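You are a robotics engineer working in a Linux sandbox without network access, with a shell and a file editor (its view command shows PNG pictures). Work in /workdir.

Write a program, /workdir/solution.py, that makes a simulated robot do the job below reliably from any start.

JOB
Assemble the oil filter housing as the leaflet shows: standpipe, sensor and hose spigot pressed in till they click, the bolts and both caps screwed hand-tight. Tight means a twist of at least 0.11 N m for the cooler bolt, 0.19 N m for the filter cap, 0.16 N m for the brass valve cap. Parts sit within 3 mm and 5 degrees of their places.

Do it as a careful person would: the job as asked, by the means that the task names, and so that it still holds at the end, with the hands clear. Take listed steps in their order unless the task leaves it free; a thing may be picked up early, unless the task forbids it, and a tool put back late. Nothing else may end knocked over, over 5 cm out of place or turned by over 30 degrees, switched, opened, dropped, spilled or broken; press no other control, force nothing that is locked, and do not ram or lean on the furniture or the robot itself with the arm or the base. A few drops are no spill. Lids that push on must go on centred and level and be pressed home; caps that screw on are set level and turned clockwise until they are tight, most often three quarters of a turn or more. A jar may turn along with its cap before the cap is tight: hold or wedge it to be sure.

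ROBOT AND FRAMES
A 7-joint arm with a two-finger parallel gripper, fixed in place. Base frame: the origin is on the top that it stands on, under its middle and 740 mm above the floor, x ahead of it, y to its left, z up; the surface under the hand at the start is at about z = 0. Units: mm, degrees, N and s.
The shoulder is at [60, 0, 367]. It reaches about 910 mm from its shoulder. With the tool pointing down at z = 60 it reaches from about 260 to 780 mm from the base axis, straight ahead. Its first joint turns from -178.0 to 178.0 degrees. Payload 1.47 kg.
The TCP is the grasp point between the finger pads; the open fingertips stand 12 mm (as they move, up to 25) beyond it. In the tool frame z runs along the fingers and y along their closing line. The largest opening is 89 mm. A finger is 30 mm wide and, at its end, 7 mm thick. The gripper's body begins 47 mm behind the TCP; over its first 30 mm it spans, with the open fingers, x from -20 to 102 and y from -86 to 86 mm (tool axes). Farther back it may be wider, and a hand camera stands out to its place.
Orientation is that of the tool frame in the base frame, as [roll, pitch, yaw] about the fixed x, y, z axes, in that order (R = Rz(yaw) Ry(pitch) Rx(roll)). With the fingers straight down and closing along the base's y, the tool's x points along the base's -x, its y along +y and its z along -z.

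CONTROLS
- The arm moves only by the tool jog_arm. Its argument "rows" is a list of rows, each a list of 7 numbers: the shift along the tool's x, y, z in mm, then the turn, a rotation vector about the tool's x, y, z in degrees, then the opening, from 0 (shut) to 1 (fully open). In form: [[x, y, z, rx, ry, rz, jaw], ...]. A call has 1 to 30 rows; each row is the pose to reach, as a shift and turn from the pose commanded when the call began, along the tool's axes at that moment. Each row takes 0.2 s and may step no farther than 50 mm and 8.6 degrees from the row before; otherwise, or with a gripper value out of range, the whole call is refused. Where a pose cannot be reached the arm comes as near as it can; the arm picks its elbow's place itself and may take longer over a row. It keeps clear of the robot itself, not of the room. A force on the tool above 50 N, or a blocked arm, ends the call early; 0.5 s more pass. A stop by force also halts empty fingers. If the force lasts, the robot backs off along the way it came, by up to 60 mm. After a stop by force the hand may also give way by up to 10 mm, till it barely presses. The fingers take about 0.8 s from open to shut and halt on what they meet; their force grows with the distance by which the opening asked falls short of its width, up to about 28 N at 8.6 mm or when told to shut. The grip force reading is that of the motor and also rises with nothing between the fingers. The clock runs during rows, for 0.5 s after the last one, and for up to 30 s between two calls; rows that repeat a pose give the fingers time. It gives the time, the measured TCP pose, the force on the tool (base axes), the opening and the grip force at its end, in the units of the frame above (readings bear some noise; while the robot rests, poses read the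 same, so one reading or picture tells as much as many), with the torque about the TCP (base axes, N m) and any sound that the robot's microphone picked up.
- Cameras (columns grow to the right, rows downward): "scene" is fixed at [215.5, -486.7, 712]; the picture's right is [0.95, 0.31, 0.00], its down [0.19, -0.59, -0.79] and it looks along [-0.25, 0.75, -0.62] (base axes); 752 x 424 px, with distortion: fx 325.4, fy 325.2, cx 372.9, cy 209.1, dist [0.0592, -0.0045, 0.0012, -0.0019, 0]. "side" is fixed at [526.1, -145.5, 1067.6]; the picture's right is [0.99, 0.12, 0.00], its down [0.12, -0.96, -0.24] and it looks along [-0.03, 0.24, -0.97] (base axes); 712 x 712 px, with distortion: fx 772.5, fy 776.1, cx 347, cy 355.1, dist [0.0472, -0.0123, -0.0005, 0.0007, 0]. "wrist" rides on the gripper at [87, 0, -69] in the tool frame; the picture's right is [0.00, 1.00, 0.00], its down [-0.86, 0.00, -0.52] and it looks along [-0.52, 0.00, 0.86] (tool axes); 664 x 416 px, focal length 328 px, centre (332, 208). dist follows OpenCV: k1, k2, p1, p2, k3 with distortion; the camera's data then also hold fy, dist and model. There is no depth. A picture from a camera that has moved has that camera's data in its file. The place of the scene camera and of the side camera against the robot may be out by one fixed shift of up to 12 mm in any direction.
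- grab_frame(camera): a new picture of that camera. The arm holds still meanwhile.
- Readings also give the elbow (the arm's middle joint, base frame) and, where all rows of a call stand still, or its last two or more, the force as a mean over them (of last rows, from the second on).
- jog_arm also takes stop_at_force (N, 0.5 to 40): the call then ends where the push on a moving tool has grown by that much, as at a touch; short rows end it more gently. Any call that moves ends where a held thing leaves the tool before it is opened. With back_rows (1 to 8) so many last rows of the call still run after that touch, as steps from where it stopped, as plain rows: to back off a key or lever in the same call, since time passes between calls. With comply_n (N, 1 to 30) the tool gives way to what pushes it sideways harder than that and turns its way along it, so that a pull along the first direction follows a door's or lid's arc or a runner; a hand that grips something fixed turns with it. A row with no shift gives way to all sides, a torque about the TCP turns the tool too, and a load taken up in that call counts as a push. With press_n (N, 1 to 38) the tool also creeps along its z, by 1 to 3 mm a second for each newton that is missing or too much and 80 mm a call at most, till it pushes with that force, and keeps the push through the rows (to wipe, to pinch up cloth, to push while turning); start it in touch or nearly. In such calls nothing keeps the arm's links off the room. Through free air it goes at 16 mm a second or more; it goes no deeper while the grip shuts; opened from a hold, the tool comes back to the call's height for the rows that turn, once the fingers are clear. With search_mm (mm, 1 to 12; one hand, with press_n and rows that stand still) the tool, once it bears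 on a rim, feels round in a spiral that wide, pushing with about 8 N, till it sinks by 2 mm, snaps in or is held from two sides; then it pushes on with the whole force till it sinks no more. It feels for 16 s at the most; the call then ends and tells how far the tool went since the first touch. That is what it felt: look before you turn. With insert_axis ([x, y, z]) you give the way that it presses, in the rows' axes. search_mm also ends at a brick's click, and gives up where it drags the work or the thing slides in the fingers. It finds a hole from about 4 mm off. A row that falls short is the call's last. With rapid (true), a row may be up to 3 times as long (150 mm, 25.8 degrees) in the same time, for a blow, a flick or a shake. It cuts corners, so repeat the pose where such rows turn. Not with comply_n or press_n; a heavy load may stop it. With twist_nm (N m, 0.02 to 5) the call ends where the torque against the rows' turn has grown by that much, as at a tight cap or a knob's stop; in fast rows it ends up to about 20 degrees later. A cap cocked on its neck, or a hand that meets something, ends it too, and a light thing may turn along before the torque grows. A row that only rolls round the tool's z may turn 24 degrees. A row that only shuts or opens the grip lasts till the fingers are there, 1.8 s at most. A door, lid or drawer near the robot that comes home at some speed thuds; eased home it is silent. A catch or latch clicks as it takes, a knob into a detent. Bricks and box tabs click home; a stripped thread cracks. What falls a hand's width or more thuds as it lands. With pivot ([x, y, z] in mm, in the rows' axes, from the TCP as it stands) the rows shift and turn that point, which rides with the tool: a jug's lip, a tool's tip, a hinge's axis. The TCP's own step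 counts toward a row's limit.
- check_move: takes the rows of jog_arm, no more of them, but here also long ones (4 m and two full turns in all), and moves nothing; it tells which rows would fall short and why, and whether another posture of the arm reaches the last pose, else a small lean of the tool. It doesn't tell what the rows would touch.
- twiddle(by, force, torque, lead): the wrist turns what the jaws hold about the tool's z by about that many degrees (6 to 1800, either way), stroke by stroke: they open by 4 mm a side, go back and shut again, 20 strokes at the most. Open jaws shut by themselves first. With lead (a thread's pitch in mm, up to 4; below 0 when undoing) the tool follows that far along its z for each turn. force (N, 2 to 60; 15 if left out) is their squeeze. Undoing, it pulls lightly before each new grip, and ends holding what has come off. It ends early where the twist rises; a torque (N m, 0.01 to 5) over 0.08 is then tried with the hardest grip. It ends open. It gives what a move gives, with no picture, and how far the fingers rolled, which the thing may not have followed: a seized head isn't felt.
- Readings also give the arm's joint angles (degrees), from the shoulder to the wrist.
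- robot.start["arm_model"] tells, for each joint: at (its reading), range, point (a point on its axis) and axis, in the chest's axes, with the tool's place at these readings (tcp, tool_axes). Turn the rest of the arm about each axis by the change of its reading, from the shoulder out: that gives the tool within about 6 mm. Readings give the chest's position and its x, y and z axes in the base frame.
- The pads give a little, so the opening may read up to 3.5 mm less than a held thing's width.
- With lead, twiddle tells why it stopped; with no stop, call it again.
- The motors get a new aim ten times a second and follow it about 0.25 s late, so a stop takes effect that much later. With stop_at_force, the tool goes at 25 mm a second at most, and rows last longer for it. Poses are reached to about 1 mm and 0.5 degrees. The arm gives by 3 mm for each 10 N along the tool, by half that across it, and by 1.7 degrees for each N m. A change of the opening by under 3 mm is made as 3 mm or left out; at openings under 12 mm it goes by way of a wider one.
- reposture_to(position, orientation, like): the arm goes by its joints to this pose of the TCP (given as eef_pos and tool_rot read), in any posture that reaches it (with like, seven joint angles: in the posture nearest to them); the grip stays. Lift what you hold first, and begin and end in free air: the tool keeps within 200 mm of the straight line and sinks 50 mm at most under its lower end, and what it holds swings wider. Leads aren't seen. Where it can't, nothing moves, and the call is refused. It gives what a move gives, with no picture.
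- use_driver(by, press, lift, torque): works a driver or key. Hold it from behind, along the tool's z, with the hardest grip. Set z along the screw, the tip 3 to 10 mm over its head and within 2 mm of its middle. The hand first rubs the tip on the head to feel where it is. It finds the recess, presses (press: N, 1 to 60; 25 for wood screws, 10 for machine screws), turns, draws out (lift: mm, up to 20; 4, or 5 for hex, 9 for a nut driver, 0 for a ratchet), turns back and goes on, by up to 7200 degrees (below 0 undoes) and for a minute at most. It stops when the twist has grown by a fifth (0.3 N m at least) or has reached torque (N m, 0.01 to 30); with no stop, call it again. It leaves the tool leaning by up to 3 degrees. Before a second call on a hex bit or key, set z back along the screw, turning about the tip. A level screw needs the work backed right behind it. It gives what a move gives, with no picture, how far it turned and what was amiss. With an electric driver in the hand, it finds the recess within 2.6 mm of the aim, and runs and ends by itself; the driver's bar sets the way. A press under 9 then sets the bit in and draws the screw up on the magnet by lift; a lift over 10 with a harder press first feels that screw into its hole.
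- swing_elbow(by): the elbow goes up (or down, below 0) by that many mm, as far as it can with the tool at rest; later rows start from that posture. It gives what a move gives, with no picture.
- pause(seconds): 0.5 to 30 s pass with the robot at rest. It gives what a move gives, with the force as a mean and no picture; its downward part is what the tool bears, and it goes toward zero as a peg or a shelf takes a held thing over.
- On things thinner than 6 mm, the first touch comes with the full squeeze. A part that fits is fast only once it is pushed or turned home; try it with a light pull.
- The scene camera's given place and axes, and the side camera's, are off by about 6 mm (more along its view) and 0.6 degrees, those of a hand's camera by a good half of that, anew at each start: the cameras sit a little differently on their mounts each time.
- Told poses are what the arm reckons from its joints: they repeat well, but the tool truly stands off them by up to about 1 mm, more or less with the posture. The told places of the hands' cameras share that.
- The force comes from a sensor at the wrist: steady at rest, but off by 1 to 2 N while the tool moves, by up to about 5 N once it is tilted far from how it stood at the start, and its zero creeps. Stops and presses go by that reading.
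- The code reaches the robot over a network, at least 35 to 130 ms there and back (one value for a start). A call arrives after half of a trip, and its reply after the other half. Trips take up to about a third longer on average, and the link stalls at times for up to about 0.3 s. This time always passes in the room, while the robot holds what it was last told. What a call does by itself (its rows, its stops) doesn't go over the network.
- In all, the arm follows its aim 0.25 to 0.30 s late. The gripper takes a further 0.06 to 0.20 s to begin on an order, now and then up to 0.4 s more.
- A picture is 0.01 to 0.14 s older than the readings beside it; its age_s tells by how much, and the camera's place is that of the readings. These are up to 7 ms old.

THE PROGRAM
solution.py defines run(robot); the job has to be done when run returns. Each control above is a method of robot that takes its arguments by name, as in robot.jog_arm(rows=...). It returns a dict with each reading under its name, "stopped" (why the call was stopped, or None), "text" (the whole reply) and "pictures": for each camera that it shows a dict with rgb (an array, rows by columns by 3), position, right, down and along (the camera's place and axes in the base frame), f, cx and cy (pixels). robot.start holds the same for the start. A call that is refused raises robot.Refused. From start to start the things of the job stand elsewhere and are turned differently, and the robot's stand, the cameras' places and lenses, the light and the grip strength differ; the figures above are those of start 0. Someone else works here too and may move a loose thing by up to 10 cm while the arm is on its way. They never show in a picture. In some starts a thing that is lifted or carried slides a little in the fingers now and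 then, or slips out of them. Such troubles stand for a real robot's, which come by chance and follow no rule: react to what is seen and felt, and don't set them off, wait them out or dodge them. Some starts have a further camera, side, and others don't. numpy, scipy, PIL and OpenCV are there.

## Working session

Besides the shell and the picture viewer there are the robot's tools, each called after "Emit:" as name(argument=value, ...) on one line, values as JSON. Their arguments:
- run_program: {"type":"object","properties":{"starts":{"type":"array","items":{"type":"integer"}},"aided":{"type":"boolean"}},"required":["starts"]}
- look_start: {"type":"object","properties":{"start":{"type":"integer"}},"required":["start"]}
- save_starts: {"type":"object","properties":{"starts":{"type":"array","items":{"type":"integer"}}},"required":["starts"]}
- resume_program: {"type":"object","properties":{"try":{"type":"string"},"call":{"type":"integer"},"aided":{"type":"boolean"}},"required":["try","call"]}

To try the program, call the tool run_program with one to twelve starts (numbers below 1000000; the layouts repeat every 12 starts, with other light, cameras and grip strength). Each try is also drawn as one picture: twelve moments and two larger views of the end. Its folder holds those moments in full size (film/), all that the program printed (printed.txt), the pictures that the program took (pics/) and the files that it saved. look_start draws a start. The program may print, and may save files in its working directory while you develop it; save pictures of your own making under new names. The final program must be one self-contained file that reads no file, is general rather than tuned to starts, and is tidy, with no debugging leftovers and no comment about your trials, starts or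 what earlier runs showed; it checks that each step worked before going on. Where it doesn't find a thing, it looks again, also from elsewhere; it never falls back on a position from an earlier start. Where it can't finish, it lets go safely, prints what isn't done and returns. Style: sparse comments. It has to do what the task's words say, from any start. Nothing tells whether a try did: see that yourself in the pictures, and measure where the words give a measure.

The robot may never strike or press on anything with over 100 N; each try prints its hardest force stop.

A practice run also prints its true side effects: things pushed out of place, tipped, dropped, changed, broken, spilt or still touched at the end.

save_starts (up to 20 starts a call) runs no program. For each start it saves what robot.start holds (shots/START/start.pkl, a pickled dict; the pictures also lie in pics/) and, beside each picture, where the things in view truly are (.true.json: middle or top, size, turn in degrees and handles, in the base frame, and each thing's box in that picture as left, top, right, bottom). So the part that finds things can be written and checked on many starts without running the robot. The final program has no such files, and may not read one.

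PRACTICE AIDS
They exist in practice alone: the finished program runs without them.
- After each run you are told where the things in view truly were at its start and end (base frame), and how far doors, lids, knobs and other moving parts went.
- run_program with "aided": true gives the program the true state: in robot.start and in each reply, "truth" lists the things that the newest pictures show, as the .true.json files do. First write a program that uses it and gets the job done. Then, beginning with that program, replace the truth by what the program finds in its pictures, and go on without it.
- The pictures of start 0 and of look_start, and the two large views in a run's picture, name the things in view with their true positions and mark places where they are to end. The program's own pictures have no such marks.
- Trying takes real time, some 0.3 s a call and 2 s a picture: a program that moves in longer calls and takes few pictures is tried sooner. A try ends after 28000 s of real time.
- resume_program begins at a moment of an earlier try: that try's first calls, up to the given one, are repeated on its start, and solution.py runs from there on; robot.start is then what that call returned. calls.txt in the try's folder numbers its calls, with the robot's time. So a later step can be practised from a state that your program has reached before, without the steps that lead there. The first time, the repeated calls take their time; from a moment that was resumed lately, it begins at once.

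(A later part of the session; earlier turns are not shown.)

```bash
cd /workdir && wc -l src/*.py && ls
```

```text
   158 src/a_base.py
   272 src/b_world.py
   319 src/c_motion.py
   301 src/d_vision.py
   250 src/e_parts.py
   178 src/f_arm.py
   298 src/g_find.py
   369 src/h_plan.py
   376 src/j_job.py
    54 src/y_debug.py
  2575 total
build.py
carve.py
dev.py
ed.py
head.py
kin0.py
meas.py
pics
runs
shots
show.py
solution.py
src
src_bak1
src_bak2
start0
t_bolts.py
t_det.py
t_feat.py
t_fetch.py
t_ik.py
t_map.py
t_plan.py
t_prof.py
t_seq.py
t_station.py
t_tmp.py
t_why.py
t_worlds.py
util.py
v
x_e1.py
x_e2.py
x_find.py
x_lab.py
x_noise.py
x_survey.py
x_try.py
```

```bash
cd /workdir && cat src/j_job.py
```

```text
# ---------------------------------------------------------------- the job

ORDER = ("orange seal", "green seal", "cooler", "bolt", "sensor", "spigot", "standpipe", "piston", "spring", "brass cap",
         "filter", "filter cap")

# How far under their width the fingers are told to close on soft parts.
SOFT = {"orange seal": 7, "green seal": 5, "spring": 3}
SEALS = ORDER[:2]

# How far above its rest a part may be stopped and still be in its seat.
SLACK = {"orange seal": 9, "green seal": 9, "cooler": 6, "bolt": 4, "sensor": 5, "spigot": 5, "standpipe": 4, "piston": 5.5,
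         "spring": 4, "brass cap": 6, "filter": 6, "filter cap": 5}
SLIDE = 5.0

# Pressed parts: the most force, and whether they click.
PRESSES = {"sensor": (44, True), "spigot": (44, True), "standpipe": (44, True), "piston": (30, False), "filter": (12, False)}

# Screwed parts: pitch, torque, and the width and height on the part at which the fingertips hold it.
THREADS = {"bolt": (1.25, 0.16, 14, 21.5), "brass cap": (1.5, 0.23, 26, 18), "filter cap": (3.0, 0.27, 32, 70)}


class Job:
    def __init__(self, robot):
        self.world = World()
        self.arm = Arm(robot, self.world)
        self.scout = Scout(self.arm, self.world)
        self.planner = Planner(self.arm, self.world)
        self.taken = None

    def assemble(self):
        if self.world.housing is None:
            self.scout.take_stock(self.scout.find_station())
        for kind in ORDER:
            troubles = 0
            for _ in range(12 * NEEDED[kind] + 6):
                if not self.world.open_seats(kind) or troubles > 6 + 2 * NEEDED[kind]:
                    break
                try:
                    self.advance(kind)
                except Failed as trouble:
                    print(f"{kind}: {trouble}")
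                    say("TROUBLE", kind, trouble)  #DBG
                    troubles += 1
                    self.recover(trouble)
            if self.world.open_seats(kind):
                raise Failed(f"the {kind} could not be fitted")

    def advance(self, kind):
        """Take one part to its seat and fasten it, or else bring one to where that can be done."""
        planner = self.planner
        parts, seats = self.scout.locate(kind), self.world.open_seats(kind)
        target = stage = seats[0]
        if kind == "bolt" and len(seats) > 1:
            # The tilted hand cannot reach every hole; a bolt then waits in another one to be taken from above.
            costs = [planner.access(kind, seat) for seat in seats]
            target = seats[np.argmax(costs)]
            stage = target if max(costs) < min(costs) + 3 else seats[np.argmin(costs)]
        for part, seat in itertools.product(parts, seats):
            if seat.holds(part):
                waiting = seat is not target and stage is not target and part.misses < 2
                goal = target if waiting else seat
                move = planner.pick(part, goal, True) if waiting or part.setbacks > 1 else None
                return self.fasten(self.insert(self.take(part, move, True), goal) if move else part)
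        plans = []
        for part in parts:
            seat = stage if part.lying else target
            move = planner.pick(part, seat) if part.misses < 2 else None
            if move is not None and move.cost < 7.5 + 20 * (not part.lying):
                plans.append((move.cost - 5 * (not part.lying) + 2 * part.misses, part, seat, move))
        if not plans:
            return self.fetch(parts, stage)
        cost, part, seat, move = min(plans, key=lambda p: p[0])
        say("PLAN", kind, round(cost, 1), "lean", round(angle(move.grip.held.axis, -UP)), "to", self.world.housing.local(seat.part.pos), "stage" * (seat is not target))  #DBG
        placed = self.insert(self.take(part, move), seat)
        if seat is target:
            self.fasten(placed)

    def fetch(self, parts, seat):
        """Move a part that cannot be taken well where it lies."""
        planner = self.planner
        moves = [(planner.snatch(p) if p.kind != "cooler" and p.axis[2] > -0.7 and p.misses < 4 else None, p) for p in parts]
        move, part = min(moves, key=lambda m: (m[0].cost if m[0] else 20) + 2 * m[1].misses)
        plan = planner.drag(part) if move is None or move.cost > 6 else None
        if plan is not None and part.misses < 6:
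            say("DRAG", part.kind, plan[1], round(plan[0].cost, 1))  #DBG
            return self.drag(part, *plan)
        if move is None:
            self.scout.doubt(part)
            raise Failed("the part is out of the hand's reach")
        say("SNATCH", part.kind, round(move.cost, 1), "width", move.grip.width, move.opening, move.grip.held.middle)  #DBG
        self.take(part, move)
        self.put_down([seat])

    def approach(self, part, move):
        """Go over a part, see that it is still there, and shift the move to where it is now."""
        arm = self.arm
        wide = min(OPEN, max(move.opening + 30, 50))
        arm.set_gap(wide if arm_clearance(move.q[None], self.world.solids(), hand_balls(wide))[0] > 5 else move.opening)
        arm.go(move.q)
        arm.slide(move.points[0], move.R)
        before = part.moved(part.pos, part.R)
        part.inspected = False
        if not self.scout.confirm(part, arm.view()) and not part.misses:
            part.misses += 0.5
            raise Failed("the part is not seen where it was")
        part.misses += 1
        T = part.R @ before.R.T if part.kind == "cooler" else swing(before.axis, part.axis)
        move.R, move.points = T @ move.R, move.points + (part.middle + T @ (move.points[-1] - before.middle) - move.points[-1])
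        arm.opening = move.opening
        arm.slide(move.points[0], move.R, rest=3)

    def descend(self, move, step=3.0, force=5.0):
        """Follow a move down. Returns how far above its end the tool was stopped."""
        arm = self.arm
        if not arm.lower(move.points[2], 5.0, 7.0):
            arm.lower(move.points[3], step, force)
        return arm.p[2] - move.points[3][2]

    def take(self, part, move, seated=False):
        """Grip a part and lift it."""
        arm, width = self.arm, move.grip.width
        self.approach(part, move)
        if self.descend(move) > 2.5:
            arm.back_out(move)
            raise Failed("the fingers met something on the way down")
        p, R = arm.p, arm.R
        arm.set_gap(width - SOFT.get(part.kind, width))
        say("shut", arm.gap, "of", width, arm.reply["finger_force"], arm.force, "at", p - move.points[3])  #DBG
        if not max(width - 4.5 - 2 * (part.kind in SOFT), arm.opening + 0.7) < arm.gap < width + 3:
            if arm.gap < arm.opening + 0.7:
                self.scout.doubt(part)
            arm.set_gap(max(move.opening, arm.gap + 6))
            arm.back_out(move)
            raise Failed("the fingers did not close on the part")
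        held = Part(part.kind, R.T @ (part.pos - p), R.T @ part.R)
        if abs(held.axis[1]) < 0.7:
            middle = held.middle * (1, 0, 1)
            held.R = swing(held.axis, held.axis * (1, 0, 1)) @ held.R
            held.pos = middle - held.axis * held.length / 2
        if seated and part.kind in THREADS and arm.lower(move.points[2], 1.5, 6.0):
            arm.slide(p)
            reply = arm.call("twiddle", by=-1800, lead=-THREADS[part.kind][0])
            say("undone", reply["stopped"], reply.get("fingers rolled"), arm.p - p, arm.gap, arm.q)  #DBG
            arm.aim = (arm.p, arm.R)
            arm.set_gap(0)
        grip = Grip(held, arm.gap)
        self.world.parts.remove(part)
        arm.load, self.taken = held, (part, Move(grip, R, move.points, move.q))
        arm.back_out(move)
        say("lifted", arm.gap, arm.force)  #DBG
        return grip

    def let_go(self, move):
        arm = self.arm
        held, arm.load = arm.load, None
        part = held.moved(arm.p + arm.R @ held.pos, arm.R @ held.R)
        arm.aim = (arm.p, arm.aim[1])
        arm.set_gap(max(arm.gap, GRIPPED[held.kind][2] * (held.kind in SOFT)) + 8.5)
        arm.back_out(move)
        return part

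    def put_down(self, seats):
        """Lay the held part on a free spot, the way it lay when it was taken."""
        arm = self.arm
        move = self.planner.lay_down(*self.taken, seats)
        if move is None:
            raise Failed("there is no free spot on the bench")
        arm.go(move.q)
        arm.slide(move.points[0], move.R)
        short = self.descend(move, 2.0, 4.0)
        part = self.let_go(move)
        say("put down", round(short, 1), part.middle, move.cost)  #DBG
        self.world.parts.append(settled(part))

    def drag(self, part, move, shift):
        """Press the shut fingertips on a part and slide it."""
        arm = self.arm
        self.approach(part, move)
        move.points[3, 2] -= 4
        short = self.descend(move, 1.0, 3.0)
        if short < 10:
            arm.slide(arm.p - UP * 2.2, rest=2)
            say("pressing", round(short, 1), arm.force)  #DBG
            stop = arm.slide(arm.aim[0] + shift, step=3, stop_at_force=25)
            say("dragged", stop, arm.force)  #DBG
            move.points += (arm.p - move.points[3]) * (1, 1, 0)
        arm.back_out(move)
        self.scout.lose(part, (part.middle + arm.p) / 2)

    def insert(self, grip, seat):
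        """Bring the held part to its seat and let it go there."""
        arm, kind = self.arm, grip.held.kind
        move = self.planner.place(grip, seat)
        if move is None:
            raise Failed("there is no way to the seat with this grip")
        arm.go(move.q)
        arm.slide(move.points[0], move.R)
        if abs(arm.gap - grip.width) > 2.5:
            raise Failed("the part has shifted in the fingers")
        check_hold(self, seat)  #DBG
        short = self.descend(move, 1.5, 3.0 if kind in SOFT else 5.0)
        say("inserted", kind, "short", round(short, 1), "foot", self.world.housing.local(arm.p + arm.R @ grip.held.pos), arm.force)  #DBG
        if short > SLACK[kind] and kind not in SEALS and kind != "cooler":
            stop = arm.jog([arm.aim] * 3, press_n=9, search_mm=6, insert_axis=(arm.aim[1].T @ -UP).tolist())
            short = arm.p[2] - move.points[3][2] - SLIDE * ("two sides" in (stop or ""))
            say("searched", round(short, 1), self.world.housing.local(arm.p + arm.R @ grip.held.pos), arm.force, arm.reply["stopped"])  #DBG
        if short > SLACK[kind]:
            arm.back_out(move)
            raise Failed("the part did not go into its seat")
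        self.let_go(move)
        part = seat.part.moved(seat.part.pos, seat.part.R)
        self.world.parts.append(part)
        return part

    def fasten(self, part):
        """Press or screw a part home, and make sure that it is."""
        kind = part.kind
        part.inspected = False
        part.setbacks += 1
        if kind in THREADS:
            self.screw(part)
        elif kind in SEALS:
            self.push_in(part)
        elif kind in PRESSES:
            self.press(part)
        else:
            self.see_seated(part)
        part.pos[2], part.fitted = HEIGHTS[kind][1], True
        say("FITTED", kind, off_truth(self.arm, part), "t", self.arm.reply["t"])  #DBG

    def see_seated(self, part):
        seat = part.pos
        if not self.scout.inspect(part):
            self.scout.lose(part)
            raise Failed("the part is not in its seat")
        part.inspected = True
        skew = abs((yaw_of(part.R[:, 0]) - self.world.housing.yaw + 90) % 180 - 90) if part.kind == "cooler" else 0
        say("seated", part.kind, part.pos - seat, round(skew, 2))  #DBG
        if norm((part.pos - seat)[:2]) > 2 or skew > 2:
            raise Failed("the part sits askew")

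    def come_over(self, part, tips, gap, turning=False):
        arm = self.arm
        move, arc = self.planner.overhead(part, tips, gap, turning)
        arm.set_gap(gap)
        arm.go(move.q)
        arm.slide(move.points[0], move.R)
        return move, arc

    def touch(self, part):
        """Lower the shut fingertips on a part. Returns how far it stands above its home."""
        arm = self.arm
        top = np.array([*part.pos[:2], HEIGHTS[part.kind][1] + part.length + tip_of(0)])
        arm.set_gap(0)
        if arm.p[2] < top[2] + 13 or not arm.lower(top + UP * 10, 5.0):
            arm.lower(top - UP * 3.5, 1.0, 3.0)
        say("top", round(arm.p[2] - top[2], 1))  #DBG
        return arm.p[2] - top[2]

    def bear_down(self, most, done):
        """Push down in small steps till that force is reached or done() holds. Tells whether a click was heard."""
        arm, heard, log = self.arm, False, []
        for _ in range(24):
            if heard or arm.force[2] > most or done():
                break
            arm.slide(arm.aim[0] + arm.force * (0.1, 0.1, 0) - UP * (2.0 if arm.force[2] < 12 else 1.2), rest=2)
            heard = "heard" in arm.reply["text"]
            log.append(f"{arm.p[2] - tip_of(arm.gap):.1f}:{arm.force[2]:.0f}/{norm(arm.force[:2]):.0f}" + "!" * bool(arm.reply["stopped"]))  #DBG
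        say("bear", " ".join(log), "heard" * heard)  #DBG
        return heard

    def press(self, part):
        """Press a part home with the shut fingertips."""
        arm = self.arm
        most, clicks = PRESSES[part.kind]
        home = HEIGHTS[part.kind][1] + part.length + tip_of(0)
        move, _ = self.come_over(part, home - tip_of(0) - 1, 0.0)
        heard = -2 < self.touch(part) < 9 and self.bear_down(
            most, lambda: arm.p[2] < home - 2 or (not clicks and arm.p[2] < home + 0.6 and arm.force[2] > 8))
        firm, height = arm.force[2] > (most - 4 if clicks else 6), arm.p[2] - home
        arm.back_out(move)
        if not (heard or firm) or not -2 < height < (1.3 if clicks and not heard else 2.2):
            raise Failed("the part did not go home")

    def push_in(self, part):
        """Take a seal by its sides and push it down till it is home; pressed on its top it would only squash."""
        arm, width = self.arm, GRIPPED[part.kind][2]
        top = HEIGHTS[part.kind][1] + part.length
        move, _ = self.come_over(part, DECK + 1.5, width + 8)
        for attempt in range(5):
            height = self.touch(part)
            if attempt == 4 or not 0.9 < height < 10:
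                break
            arm.slide(arm.p + UP * 5)
            arm.set_gap(width + 8)
            if not arm.lower(np.array([*part.pos[:2], top + height - 5.5 + tip_of(width)]), 2.0):
                arm.set_gap(0)
                say("pinch", arm.gap)  #DBG
                self.bear_down(28, lambda: arm.gap < 6 or arm.p[2] - tip_of(arm.gap) < DECK + 1.8)
                arm.aim = (arm.p, arm.aim[1])
                arm.set_gap(width + 8)
            arm.slide(np.array([*part.pos[:2], top + 10 + tip_of(width)]), step=8)
        arm.back_out(move)
        if abs(height) > 2.2:
            raise Failed("the part did not go home")

    def screw(self, part):
        """Turn a part down till it is tight."""
        arm, kind = self.arm, part.kind
        pitch, torque, width, height = THREADS[kind]
        rest, home = HEIGHTS[kind][:2]
        move, arc = self.come_over(part, part.pos[2] + height, width + 12, True)
        tight, left = False, 0
        if self.descend(move) < 2:
            arm.set_gap(0)
            say("screw grip", arm.gap, arm.force, "arc", arc, arm.q)  #DBG
            if width - 4 < arm.gap < width * 1.16 + 2:
                left = (rest - home) / pitch * 360 + 720
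        while left > 0 and not tight:
            by = 1080 if arc == 360 else arc
            reply = arm.call("twiddle", by=by, force=15, torque=torque, lead=pitch)
            tight = "twist" in (reply["stopped"] or "")
            left -= max(reply.get("fingers rolled", by), by / 4)
            say("twiddle", reply.get("fingers rolled"), reply["stopped"], arm.p, arm.force, reply["moment"], arm.gap, arm.q[6])  #DBG
            arm.aim, arm.opening = (arm.p, arm.R), arm.gap
            if arc < 360:
                arm.slide(np.array([*part.pos[:2], arm.p[2]]), move.R)
        arm.set_gap(width + 12)
        arm.slide(np.array([*part.pos[:2], rest + part.length + 4 + tip_of(0)]), step=10)
        height = self.touch(part) if tight else np.inf
        arm.back_out(move)
        if abs(height) > 2:
            raise Failed("the part did not screw down")

    def recover(self, trouble):
        """Get the hand empty after a step has failed."""
        arm = self.arm
        for _ in range(2):
            if arm.load is not None and isinstance(trouble, Dropped):
                self.scout.lose(arm.load, arm.p)
                arm.load = None
                arm.set_gap(arm.gap + 20)
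            if arm.load is not None:
                try:
                    self.put_down(self.world.open_seats(arm.load.kind))
                except Failed as more:
                    trouble = more
        if arm.load is not None:
            raise Failed(f"the {arm.load.kind} could not be put down")

    def leave(self):
        """Take the hand well clear."""
        arm = self.arm
        if arm.load is not None:
            arm.lower(arm.p * (1, 1, 0), 5.0)
            arm.load = None
        arm.set_gap(max(arm.gap + 20, 50))
        arm.slide(arm.aim[0] + UP * np.clip(260 - arm.p[2], 1, 120), stop_at_force=10)


def run(robot):
    job = Job(robot)
    try:
        resume(job)  #DBG
        job.assemble()
        print("The oil filter housing is assembled.")
    except Failed as trouble:
        left = [kind for kind in ORDER if len(job.world.fitted(kind)) < NEEDED[kind]]
        print(f"Stopped: {trouble}. Not done: {', '.join(left)}.")
    try:
        job.leave()
        say("END cpu", round(time.process_time()), "t", job.arm.reply["t"], "pictures", len(KEPT))  #DBG
    except Failed as trouble:
        print(f"The hand could not be taken clear: {trouble}.")
```

```bash
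cd /workdir && cat src/h_plan.py
```

```text
# ---------------------------------------------------------------- choosing grips

# The stretch of each part's axis that may be gripped, and its width there.
GRIPPED = {
    "orange seal": (0, 14, 21), "green seal": (0, 14, 17), "cooler": (14, 47, 57), "bolt": (20, 30, 14),
    "sensor": (24, 42, 17.6), "spigot": (17, 48, 18), "standpipe": (15, 75, 20.2), "piston": (0, 20, 14),
    "spring": (0, 19, 13), "brass cap": (11, 44, 26), "filter": (0, 72, 47), "filter cap": (15, 63, 58.5),
}
PAD = (15.5, 40.0)


class Grip:
    """A way to hold a part: its pose in the tool's frame, and how wide the fingers stand."""

    def __init__(self, held, width, cost=0.0):
        self.held, self.width, self.cost = held, width, cost

    def tool_poses(self, part, spins):
        R = part.R @ about(UP, np.asarray(spins, float)) @ self.held.R.T
        return part.pos - R @ self.held.pos, R

    def reach_down(self):
        """The lowest height along the part's axis to which the fingertips reach."""
        corners = np.array([(x, 0, tip_of(self.width)) for x in (-PAD[0], PAD[0])])
        return float(((corners - self.held.pos) @ self.held.axis).min())


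def grips(part, floor, lowest, leans, lengthwise=False, most=7):
    """Grips across a part's axis whose fingertips stay above the floor and above that height on the part."""
    low, high, width = GRIPPED[part.kind]
    width = 2 * COOLER_BLOCK[0] if lengthwise else width
    tip, out = tip_of(width), []
    heights = np.linspace(low, high, int(high - low) + 1)
    wider = [] if part.kind == "cooler" else [
        (s, b) for (s0, r0), (s1, r1) in zip(PROFILES[part.kind], PROFILES[part.kind][1:]) if min(r0, r1) > width / 2 + 1
        for s in np.linspace(s0, s1, 4) for b in np.linspace(-1, 1, 9) * np.sqrt(min(r0, r1) ** 2 - width ** 2 / 4)]
    wider = np.array(wider or [(1e3, 0)])
    for lean in leans:
        R = turn(EY * (180 - lean))
        along, across = R[[0, 2], 2], R[[0, 2], 0]
        s, b = (a.ravel() for a in np.meshgrid(np.arange(low - 14, high + 16, 1.5 if high - low < 35 else 3),
                                               np.arange(-30, 30.1, 1 if width < 30 else 3)))
        foot = (0, tip) - s[:, None] * along - b[:, None] * across

        def inside(points, margin):
            x, z = np.moveaxis(foot[:, None] + points[:, :1] * along + points[:, 1:] * across, -1, 0)
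            return (np.abs(x) < PAD[0] + margin) & (z < tip + margin) & (z > tip - PAD[1] - margin)

        touch = inside(np.column_stack([heights, 0 * heights]), -1.5)
        length = touch.sum(1)
        centre = touch @ heights / np.maximum(length, 1)
        edge = np.array([PAD[0], -PAD[0]])
        corner_s, corner_b = s[:, None] + edge * along[0], b[:, None] + edge * across[0]
        side = np.sign(across[1] + 1e-9) * np.sqrt(max(0.0, 1 - part.axis[2] ** 2))
        over = (part.pos[2] + corner_s * part.axis[2] - corner_b * side).min(1) - floor
        x, z = (foot + centre[:, None] * along).T
        cost = (2.5 * np.maximum(0, 1 - length / min(18, high - low)) + 4 * np.maximum(0, 1 - (tip - z) / min(12, width / 2))
                + np.abs(x) / 40 + np.abs(centre - part.length / 2) / 60 + np.maximum(0, 2.2 - over) * 0.4
                + np.maximum(0, lowest[1] - corner_s.min(1)) * 0.12)
        good = (length >= 7) & (over > 1.0) & (corner_s.min(1) > lowest[0]) & ~inside(wider, 1.3).any(1)
        taken = []
        for i in np.flatnonzero(good)[np.argsort(cost[good])]:
            if all(norm(foot[i] - foot[j]) > max(3.5, (high - low) / 7) for j in taken):
                grip = Grip(Part(part.kind, (foot[i, 0], 0, foot[i, 1]), R @ turn(UP * 90 * lengthwise)), width, cost[i] + lengthwise)
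                if min((s.distance(BODY_BALLS[:, :3]) - BODY_BALLS[:, 3]).min() for s in grip.held.solids()) > 3:
                    out.append(grip)
                taken.append(i)
                if len(taken) == most:
                    break
    return out


def pinches(part, rng, count, daring):
    """Random tool poses at which the pads close on a round part's sides or ends: p, R, width and cost."""
    profile = np.array(PROFILES[part.kind])
    heights = np.arange(0.5, part.length, 1.0)
    radii = np.interp(heights, *profile.T)
    ends = (rng.random(count) < 0.3) & part.lying & (part.length < OPEN - 4)
    skew, tilt, roll, x, y = rng.uniform(-1, 1, (5, count)) * np.array([(22, 48, 28, 16, 5)]).T * daring
    yaw = yaw_of(part.axis) + 90 * ends + 180 * rng.integers(2, size=count) if part.lying else rng.uniform(0, 360, count)
    R = about(UP, yaw + skew) @ turn(EY * 180) @ about(EY, tilt) @ about(EX, roll)
    station = np.where(ends, part.length / 2, rng.uniform(0, part.length, count))
    depth = 2 + rng.random(count) ** 2 * part.radius
    origin = part.pos + part.axis * station[:, None] - (R @ np.column_stack([x, y, -depth])[..., None])[..., 0]
    line = (part.pos + part.axis * heights[:, None] - origin[:, None]) @ R
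    outside = np.hypot(np.maximum(np.abs(line[..., 0]) - PAD[0], 0), np.maximum(line[..., 2], 0))
    covered = (np.abs(line[..., 0]) < PAD[0] - 1) & (line[..., 2] < -1.9)
    radius = (radii * covered).max(1)
    touch = covered & (radii > radius[:, None] - 1.3)
    bulge = np.sqrt(np.maximum(0, radii ** 2 - np.maximum(outside - 1, 0) ** 2)) * (outside < 12)
    sides = touch.any(1) & (bulge.max(1) < radius + 1.3)
    good = np.where(ends, covered[:, 0] & covered[:, -1], sides)
    width = np.where(ends, np.ceil(part.length + part.radius * np.abs(np.radians(skew)) + 0.5), 2 * np.round(radius))
    reach = np.where(ends, 0, np.abs(touch @ heights / np.maximum(touch.sum(1), 1) - part.length / 2))
    cost = (np.abs(tilt) / 50 + np.abs(roll) / 15 + np.abs(skew) / 10 + np.abs(y) / 6 + 5 / depth + reach / 30
            + np.where(ends, 0.6 + (x / 12) ** 2, 3 / np.maximum(touch.sum(1), 2)))
    good &= width < OPEN - 2
    tips = np.array([tip_of(w) for w in width[good]])
    return origin[good] - R[good, :, 2] * tips[:, None], R[good], width[good], cost[good]


def pose_costs(p, R, solids):
    """What it costs the arm to reach each pose; infinite where it cannot."""
    out = np.full(len(p), np.inf)
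    for i in range(0, len(p), 200):
        q, cost = postures(p[i:i + 200], R[i:i + 200], 12.0)
        rows, best = np.arange(len(q))[:, None], np.argsort(cost, 1)[:, :10:2]
        q, cost = q[rows, best], cost[rows, best]
        some = np.isfinite(cost)
        if some.any():
            room = arm_clearance(q[some], solids)
            cost[some] += np.where(room > 3, (30 - room) / 15, np.inf)
        out[i:i + 200] = cost.min(1)
    return out


def tightness(room, least):
    return np.where(room > least, 1.5 / (np.maximum(room, least) + 0.3), np.inf)


def opening_costs(p, R, width, solids, own=()):
    """How tight it is for the open hand at each pose, and the opening to come in with."""
    cost, openings = np.full(len(p), np.inf), np.zeros(len(p))
    for extra, penalty in ((16, 0.0), (8, 0.8)) + ((24, 0.2), (5, 1.5)) * bool(own):
        opening = min(OPEN, width + extra)
        tried = tightness(hand_clearance(p, R, hand_balls(opening), solids), 0.7) + penalty
        if own:
            balls = finger_balls(opening)
            points = balls[:, :3] @ np.swapaxes(R, 1, 2) + p[:, None]
            tried += tightness(np.min([s.distance(points) - balls[:, 3] for s in own], (0, 2)), 0.8)
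        openings, cost = np.where(tried < cost, opening, openings), np.minimum(tried, cost)
    return cost, openings


class Move:
    """A straight way in: the tool's orientation, its points from high to deep, and the posture at the first."""

    def __init__(self, grip, R, points, q, opening=None, cost=0.0):
        self.grip, self.R, self.points, self.q, self.opening, self.cost = grip, R, points, q, opening, cost


class Planner:
    def __init__(self, arm, world):
        self.arm, self.world = arm, world

    def way_in(self, p, R, gap, held, solids, rise=0.0, straight=8.0):
        """Points from over the clutter down to a pose, and the posture to begin in, or None.

        The last stretch is straight down. The way is free both with the held part and with that part left at its end.
        """
        hand, empty = hand_balls(gap, held), hand_balls(gap)
        lowest = p[2] + (hand[:, :3] @ R[2] - hand[:, 3]).min()
        height = max(HEADROOM + 8 - lowest, rise + 12, 45)
        inward = unit((SHOULDER - p) * (1, 1, 0))
        ways = [UP, unit(UP - R[:, 2]), UP + inward * 0.5, UP - inward * 0.5, unit(UP * 0.4 - R[:, 2])]
        left = [] if held is None else held.moved(p + R @ held.pos, R @ held.R).solids()
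        for way in ways:
            turning = p + UP * straight
            points = np.array([turning + way * (height - straight) / max(way[2], 0.55), turning, p])
            points = np.vstack([points[0], (points[0] + turning) / 2, points[1:]])
            dense = np.vstack([np.linspace(a, b, 8) for a, b in zip(points, points[1:])])
            room = hand_clearance(dense, R[None], empty, solids + left)
            laden = hand_clearance(dense[:16 if rise else None], R[None], hand, solids)
            if room.min() < min(room[-1] - 0.3, 2.5) or laden.min() < min(laden[-1] - 0.3, 2.0) or laden[0] < 5:
                continue
            found = line_posture(points, R, solids, self.arm.q)
            if found is not None:
                return points, found[0][0]
        return None

    def depth(self, grip, seat):
        """How far short of its seat a part has to be let go for the fingers to stay above the rim."""
        return max(0.0, seat.rim + 1.2 - seat.part.pos[2] - grip.reach_down())

    def placings(self, grip, seat, solids, spins):
        p, R = grip.tool_poses(seat.part, spins)
        p = p + UP * self.depth(grip, seat)
        room = np.minimum(*(hand_clearance(p, R, hand_balls(gap), solids) for gap in (grip.width, min(OPEN, grip.width + 8))))
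        return p, R, tightness(room, 0.6)

    def place(self, grip, seat, without=()):
        """The way to bring a part held in that grip to its seat, or None."""
        solids = self.world.solids(without)
        p, R, cost = self.placings(grip, seat, solids, np.arange(0, 360, 7.5 if seat.round else 180))
        some = np.isfinite(cost)
        cost[some] += pose_costs(p[some], R[some], solids)
        for i in np.argsort(cost)[:min(10, np.isfinite(cost).sum())]:
            rise = seat.mouth - seat.part.pos[2] - self.depth(grip, seat)
            lowest = (p[i] + R[i] @ grip.held.pos)[2]
            way = self.way_in(p[i], R[i], min(OPEN, grip.width + 8), grip.held, solids, max(rise, HEADROOM - lowest), rise + 8)
            if way is not None:
                return Move(grip, R[i], *way)
        return None

    def access(self, kind, seat):
        """What it costs to bring a part that lies in the open to a seat; infinite if that cannot be done."""
        part = resting(kind, np.zeros(3), 0, frame(heading(0, LYING[kind]), UP), 0)
        free, solids = seat.rim + 1.2 - seat.part.pos[2], self.world.solids()
        best = np.inf
        for grip in grips(part, 0, (free - seat.least, free), (76, 83, 90), most=2):
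            p, R, cost = self.placings(grip, seat, solids, np.arange(0, 360, 15))
            some = np.isfinite(cost)
            if some.any():
                best = min(best, grip.cost + (cost[some] + pose_costs(p[some], R[some], solids)).min())
        return best

    def overhead(self, part, tips, gap, turning=False):
        """The way straight down over a part till the fingertips are at that height, and how far the hand can roll there."""
        p = np.array([*part.pos[:2], tips + tip_of(gap)])
        solids = self.world.solids([other for other in self.world.parts if norm((other.pos - part.pos)[:2]) < 4])
        R = about(-UP, np.arange(0, 360, 10.0)) @ turn(EY * 180)
        room = hand_clearance(p, R, hand_balls(gap), solids)
        points = p + np.outer([max(60, part.pos[2] + part.length + 35 - tips), 30, 10, 0], UP)
        options = []
        for i in np.flatnonzero(room > 0.3):
            ahead = np.roll(room, -i) > 0.3
            arc = 360 if ahead.all() else min(90, 10 * (ahead.argmin() - 1))
            if turning and arc < 30:
                continue
            found = line_posture(points, R[i], solids, self.arm.q, lambda q: turning * ((q[:, 6] + 20) / 60) ** 2)
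            if found is not None:
                options.append((Move(None, R[i], points, found[0][0], gap, found[1] + 3 / room[i] + turning * 300 / max(arc, 1)), arc))
        if not options:
            raise Failed(f"the hand cannot get over the {part.kind}")
        return min(options, key=lambda o: o[0].cost)

    def pick(self, part, seat, plumb=False):
        """The way to take a part so that it can then be brought to its seat, or None."""
        solids, lying = self.world.solids([part]), part.lying
        if lying:
            part.R = frame(part.axis, UP)
        floor = self.world.floor(part.pos + part.axis * np.mean(GRIPPED[part.kind][:2]))
        free = seat.rim + 1.2 - seat.part.pos[2]
        leans = (48, 55, 62, 69, 76, 83, 90, 98) if lying else (0,) if plumb else (0, 12, -12, 24, -24, 35, -35, 45, -45, 58)
        spins = (0, 12, -12, 180, 192, 168) if lying else np.arange(0, 360, 15 if seat.round else 180)
        choice = grips(part, floor, (free - seat.least, free), leans)
        if not seat.round:
            choice += grips(part, floor, (free - seat.least, free), leans, True)
        options, arm_costs = [], {}

        def arm_cost(key, p, R, cost):
            known = arm_costs.setdefault(key, np.full(len(p), np.nan))
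            some = np.isfinite(cost) & np.isnan(known)
            known[some] = pose_costs(p[some], R[some], solids)
            return np.where(np.isfinite(cost), cost + known, np.inf)

        for grip in choice:
            lean = 90 - round(angle(grip.held.axis, EX)) if grip.held.axis[2] < 0.01 else 98
            key = (lean, grip.width) if seat.round else grip
            p, R = grip.tool_poses(part, spins)
            cost, openings = opening_costs(p, R, grip.width, solids)
            cost = arm_cost(("pick", key), p, R, cost + np.abs(R[:, 2, 1]) * 4)
            if np.isfinite(cost).any():
                there = arm_cost(("place", key), *self.placings(grip, seat, solids, np.arange(0, 360, 15 if seat.round else 180)))
                cost += there.min() + grip.cost + (0 if lying else abs(lean) / 30)
                options += [(cost[i], grip, p[i], R[i], openings[i]) for i in np.argsort(cost)[:3] if np.isfinite(cost[i])]
        placeable = {}
        for cost, grip, p, R, opening in sorted(options, key=lambda o: o[0])[:40]:
            way = self.way_in(p, R, opening, grip.held, solids) if placeable.get(grip, True) else None
            if way is not None and grip not in placeable:
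                placeable[grip] = self.place(grip, seat, [part])
            if way is not None and placeable[grip]:
                return Move(grip, R, *way, opening, cost)
        return None

    def snatch(self, part):
        """The way to take a round part merely to move it, or None."""
        solids, options = self.world.solids([part]), []
        near = [s for s in solids if s.distance(part.middle) < 240]
        for batch in range(14):
            p, R, width, cost = pinches(part, self.arm.rng, 1500, min(1.0, 0.35 + 0.2 * batch))
            for size in np.unique(width):
                i = np.flatnonzero(width == size)
                i = i[hand_clearance(p[i], R[i], finger_balls(min(OPEN, size + 5)), near, 2.0) > 0.7]
                i = i[np.argsort(cost[i])[:150]]
                if len(i):
                    tight, openings = opening_costs(p[i], R[i], size, near, part.solids())
                    total = cost[i] + tight
                    free = np.isfinite(total)
                    total[free] += pose_costs(p[i][free], R[i][free], solids)
                    options += [(c, size, p[j], R[j], o) for c, j, o in zip(total, i, openings) if np.isfinite(c)]
            if len(options) > 25 and min(o[0] for o in options) < 2.5 + batch / 2:
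                break
        for cost, width, p, R, opening in sorted(options, key=lambda o: o[0])[:60]:
            grip = Grip(Part(part.kind, R.T @ (part.pos - p), R.T @ part.R), width)
            way = self.way_in(p, R, opening, grip.held, solids)
            if way is not None:
                return Move(grip, R, *way, opening, cost)
        return None

    def free_spots(self, part):
        """Clear places on the bench within easy reach, best first."""
        world = self.world
        spots = world.housing.at(level_grid((-330, -235), (401, 150), 24, 12).reshape(-1, 3))
        room = np.min([s.distance(spots) for s in world.solids([part])], 0) - part.length / 2
        cost = (((norm((spots - SHOULDER)[:, :2]) - 430) / 170) ** 2 + 70 / np.maximum(room, 1)
                + norm(spots - world.housing.origin) / 500)
        taken = []
        for i in np.argsort(cost)[:(room > 35).sum()]:
            if room[i] > 35 and all(norm(spots[i] - t) > 90 for t in taken):
                taken.append(spots[i])
        return [spot * (1, 1, 0) for spot in taken[:4]]

    def lay_down(self, part, move, seats):
        """The way to put a part down where it can be taken well for one of the seats, or None."""
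        solids, best = self.world.solids([part]), (np.inf, None)
        balls = part.balls()
        sink = ((balls[:, :3] @ part.R[2]) - balls[:, 3]).min() + part.pos[2]
        for spot in self.free_spots(part):
            for yaw in range(0, 360, 40):
                T = turn(UP * yaw)
                laid = part.moved(spot + T @ (part.pos - part.middle * (1, 1, 0)) - UP * sink, T @ part.R)
                R = T @ move.R
                p = laid.pos - R @ move.grip.held.pos + UP
                hand = hand_balls(min(OPEN, move.grip.width + 16))
                p[2] += max(0.0, 1.2 - (p[2] + (hand[:, :3] @ R[2] - hand[:, 3]).min()))
                way = self.way_in(p, R, min(OPEN, move.grip.width + 16), move.grip.held, solids)
                if way is None:
                    continue
                laid = settled(laid)
                planner = Planner(self.arm, self.world.instead(part, laid))
                cost = min((m.cost for m in (planner.pick(laid, seat) for seat in seats) if m), default=99.0)
                if cost < best[0]:
                    best = (cost, Move(move.grip, R, *way, None, cost))
            if best[0] < 7:
                break
        return best[1]

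    def drag(self, part):
        """The way to press the shut fingertips on a part, and the shift that draws it into the open; or None."""
        solids, rng = self.world.solids([part]), self.arm.rng
        near = [s for s in solids if s.distance(part.middle) < 320]
        low, high, width = GRIPPED[part.kind]
        top = part.pos + part.axis * (low + high) / 2 + UP * width / 2 if part.lying else part.middle + UP * part.length / 2
        tilt = rng.uniform(-45, 45, 1200) * (np.arange(1200) % 2)
        R = about(UP, rng.uniform(0, 360, 1200)) @ turn(EY * 180) @ about(EY, tilt)
        x = np.where(tilt == 0, rng.uniform(-11, 11, 1200), -14.5 * np.sign(R[:, 2, 0]))
        p = top - (R @ np.column_stack([x, rng.uniform(-3, 3, 1200), 0 * x + tip_of(0)])[..., None])[..., 0]
        hand = hand_balls(0.0)
        cost = tightness(hand_clearance(p, R, hand, near), 0.7) + np.abs(tilt) / 30 + np.abs(x) / 25
        some = np.flatnonzero(np.isfinite(cost))
        cost[some] += pose_costs(p[some], R[some], solids)
        some = np.argsort(cost)[:min(60, np.isfinite(cost).sum())]
        for shift in self.drags(part, near)[:8]:
            for i in some:
                line = np.linspace(p[i], p[i] + shift, 9)
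                if hand_clearance(line, R[i][None], hand, near).min() > 0.7 and np.isfinite(pose_costs(line[-1:], R[i][None], solids)[0]):
                    way = self.way_in(p[i], R[i], 0.0, None, solids)
                    if way is not None:
                        return Move(None, R[i], *way, 0.0, cost[i]), shift
        return None

    def drags(self, part, solids):
        """Level shifts along which a part can slide, best first."""
        balls, options = part.balls(), []
        centres = balls[:, :3] @ part.R.T + part.pos + UP * 2
        walls = [s for s in solids if s.centre[2] + s.reach[2] > centres[:, 2].min()]
        here = clearance(centres, balls[:, 3], solids).min()
        for yaw, length in itertools.product(range(0, 360, 15), (30, 50, 75)):
            shift = heading(yaw_of(part.axis) + yaw) * length
            path = centres + np.linspace(0, 1, 12)[1:, None, None] * shift
            if clearance(path, balls[:, 3], solids).min() > min(here, 0) - 1:
                room = min([s.distance(path[-1]) - balls[:, 3] for s in walls], key=np.min, default=balls[:, 3] + 99).min()
                far = max(0.0, norm((part.middle + shift - SHOULDER)[:2]) - 690)
                rolling = part.lying * abs(np.sin(np.radians(yaw)))
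                options.append((25 / (min(room, 30) + 5) + far / 50 + 3 * rolling + length / 100, shift))
        return [shift for _, shift in sorted(options, key=lambda o: o[0])]
```

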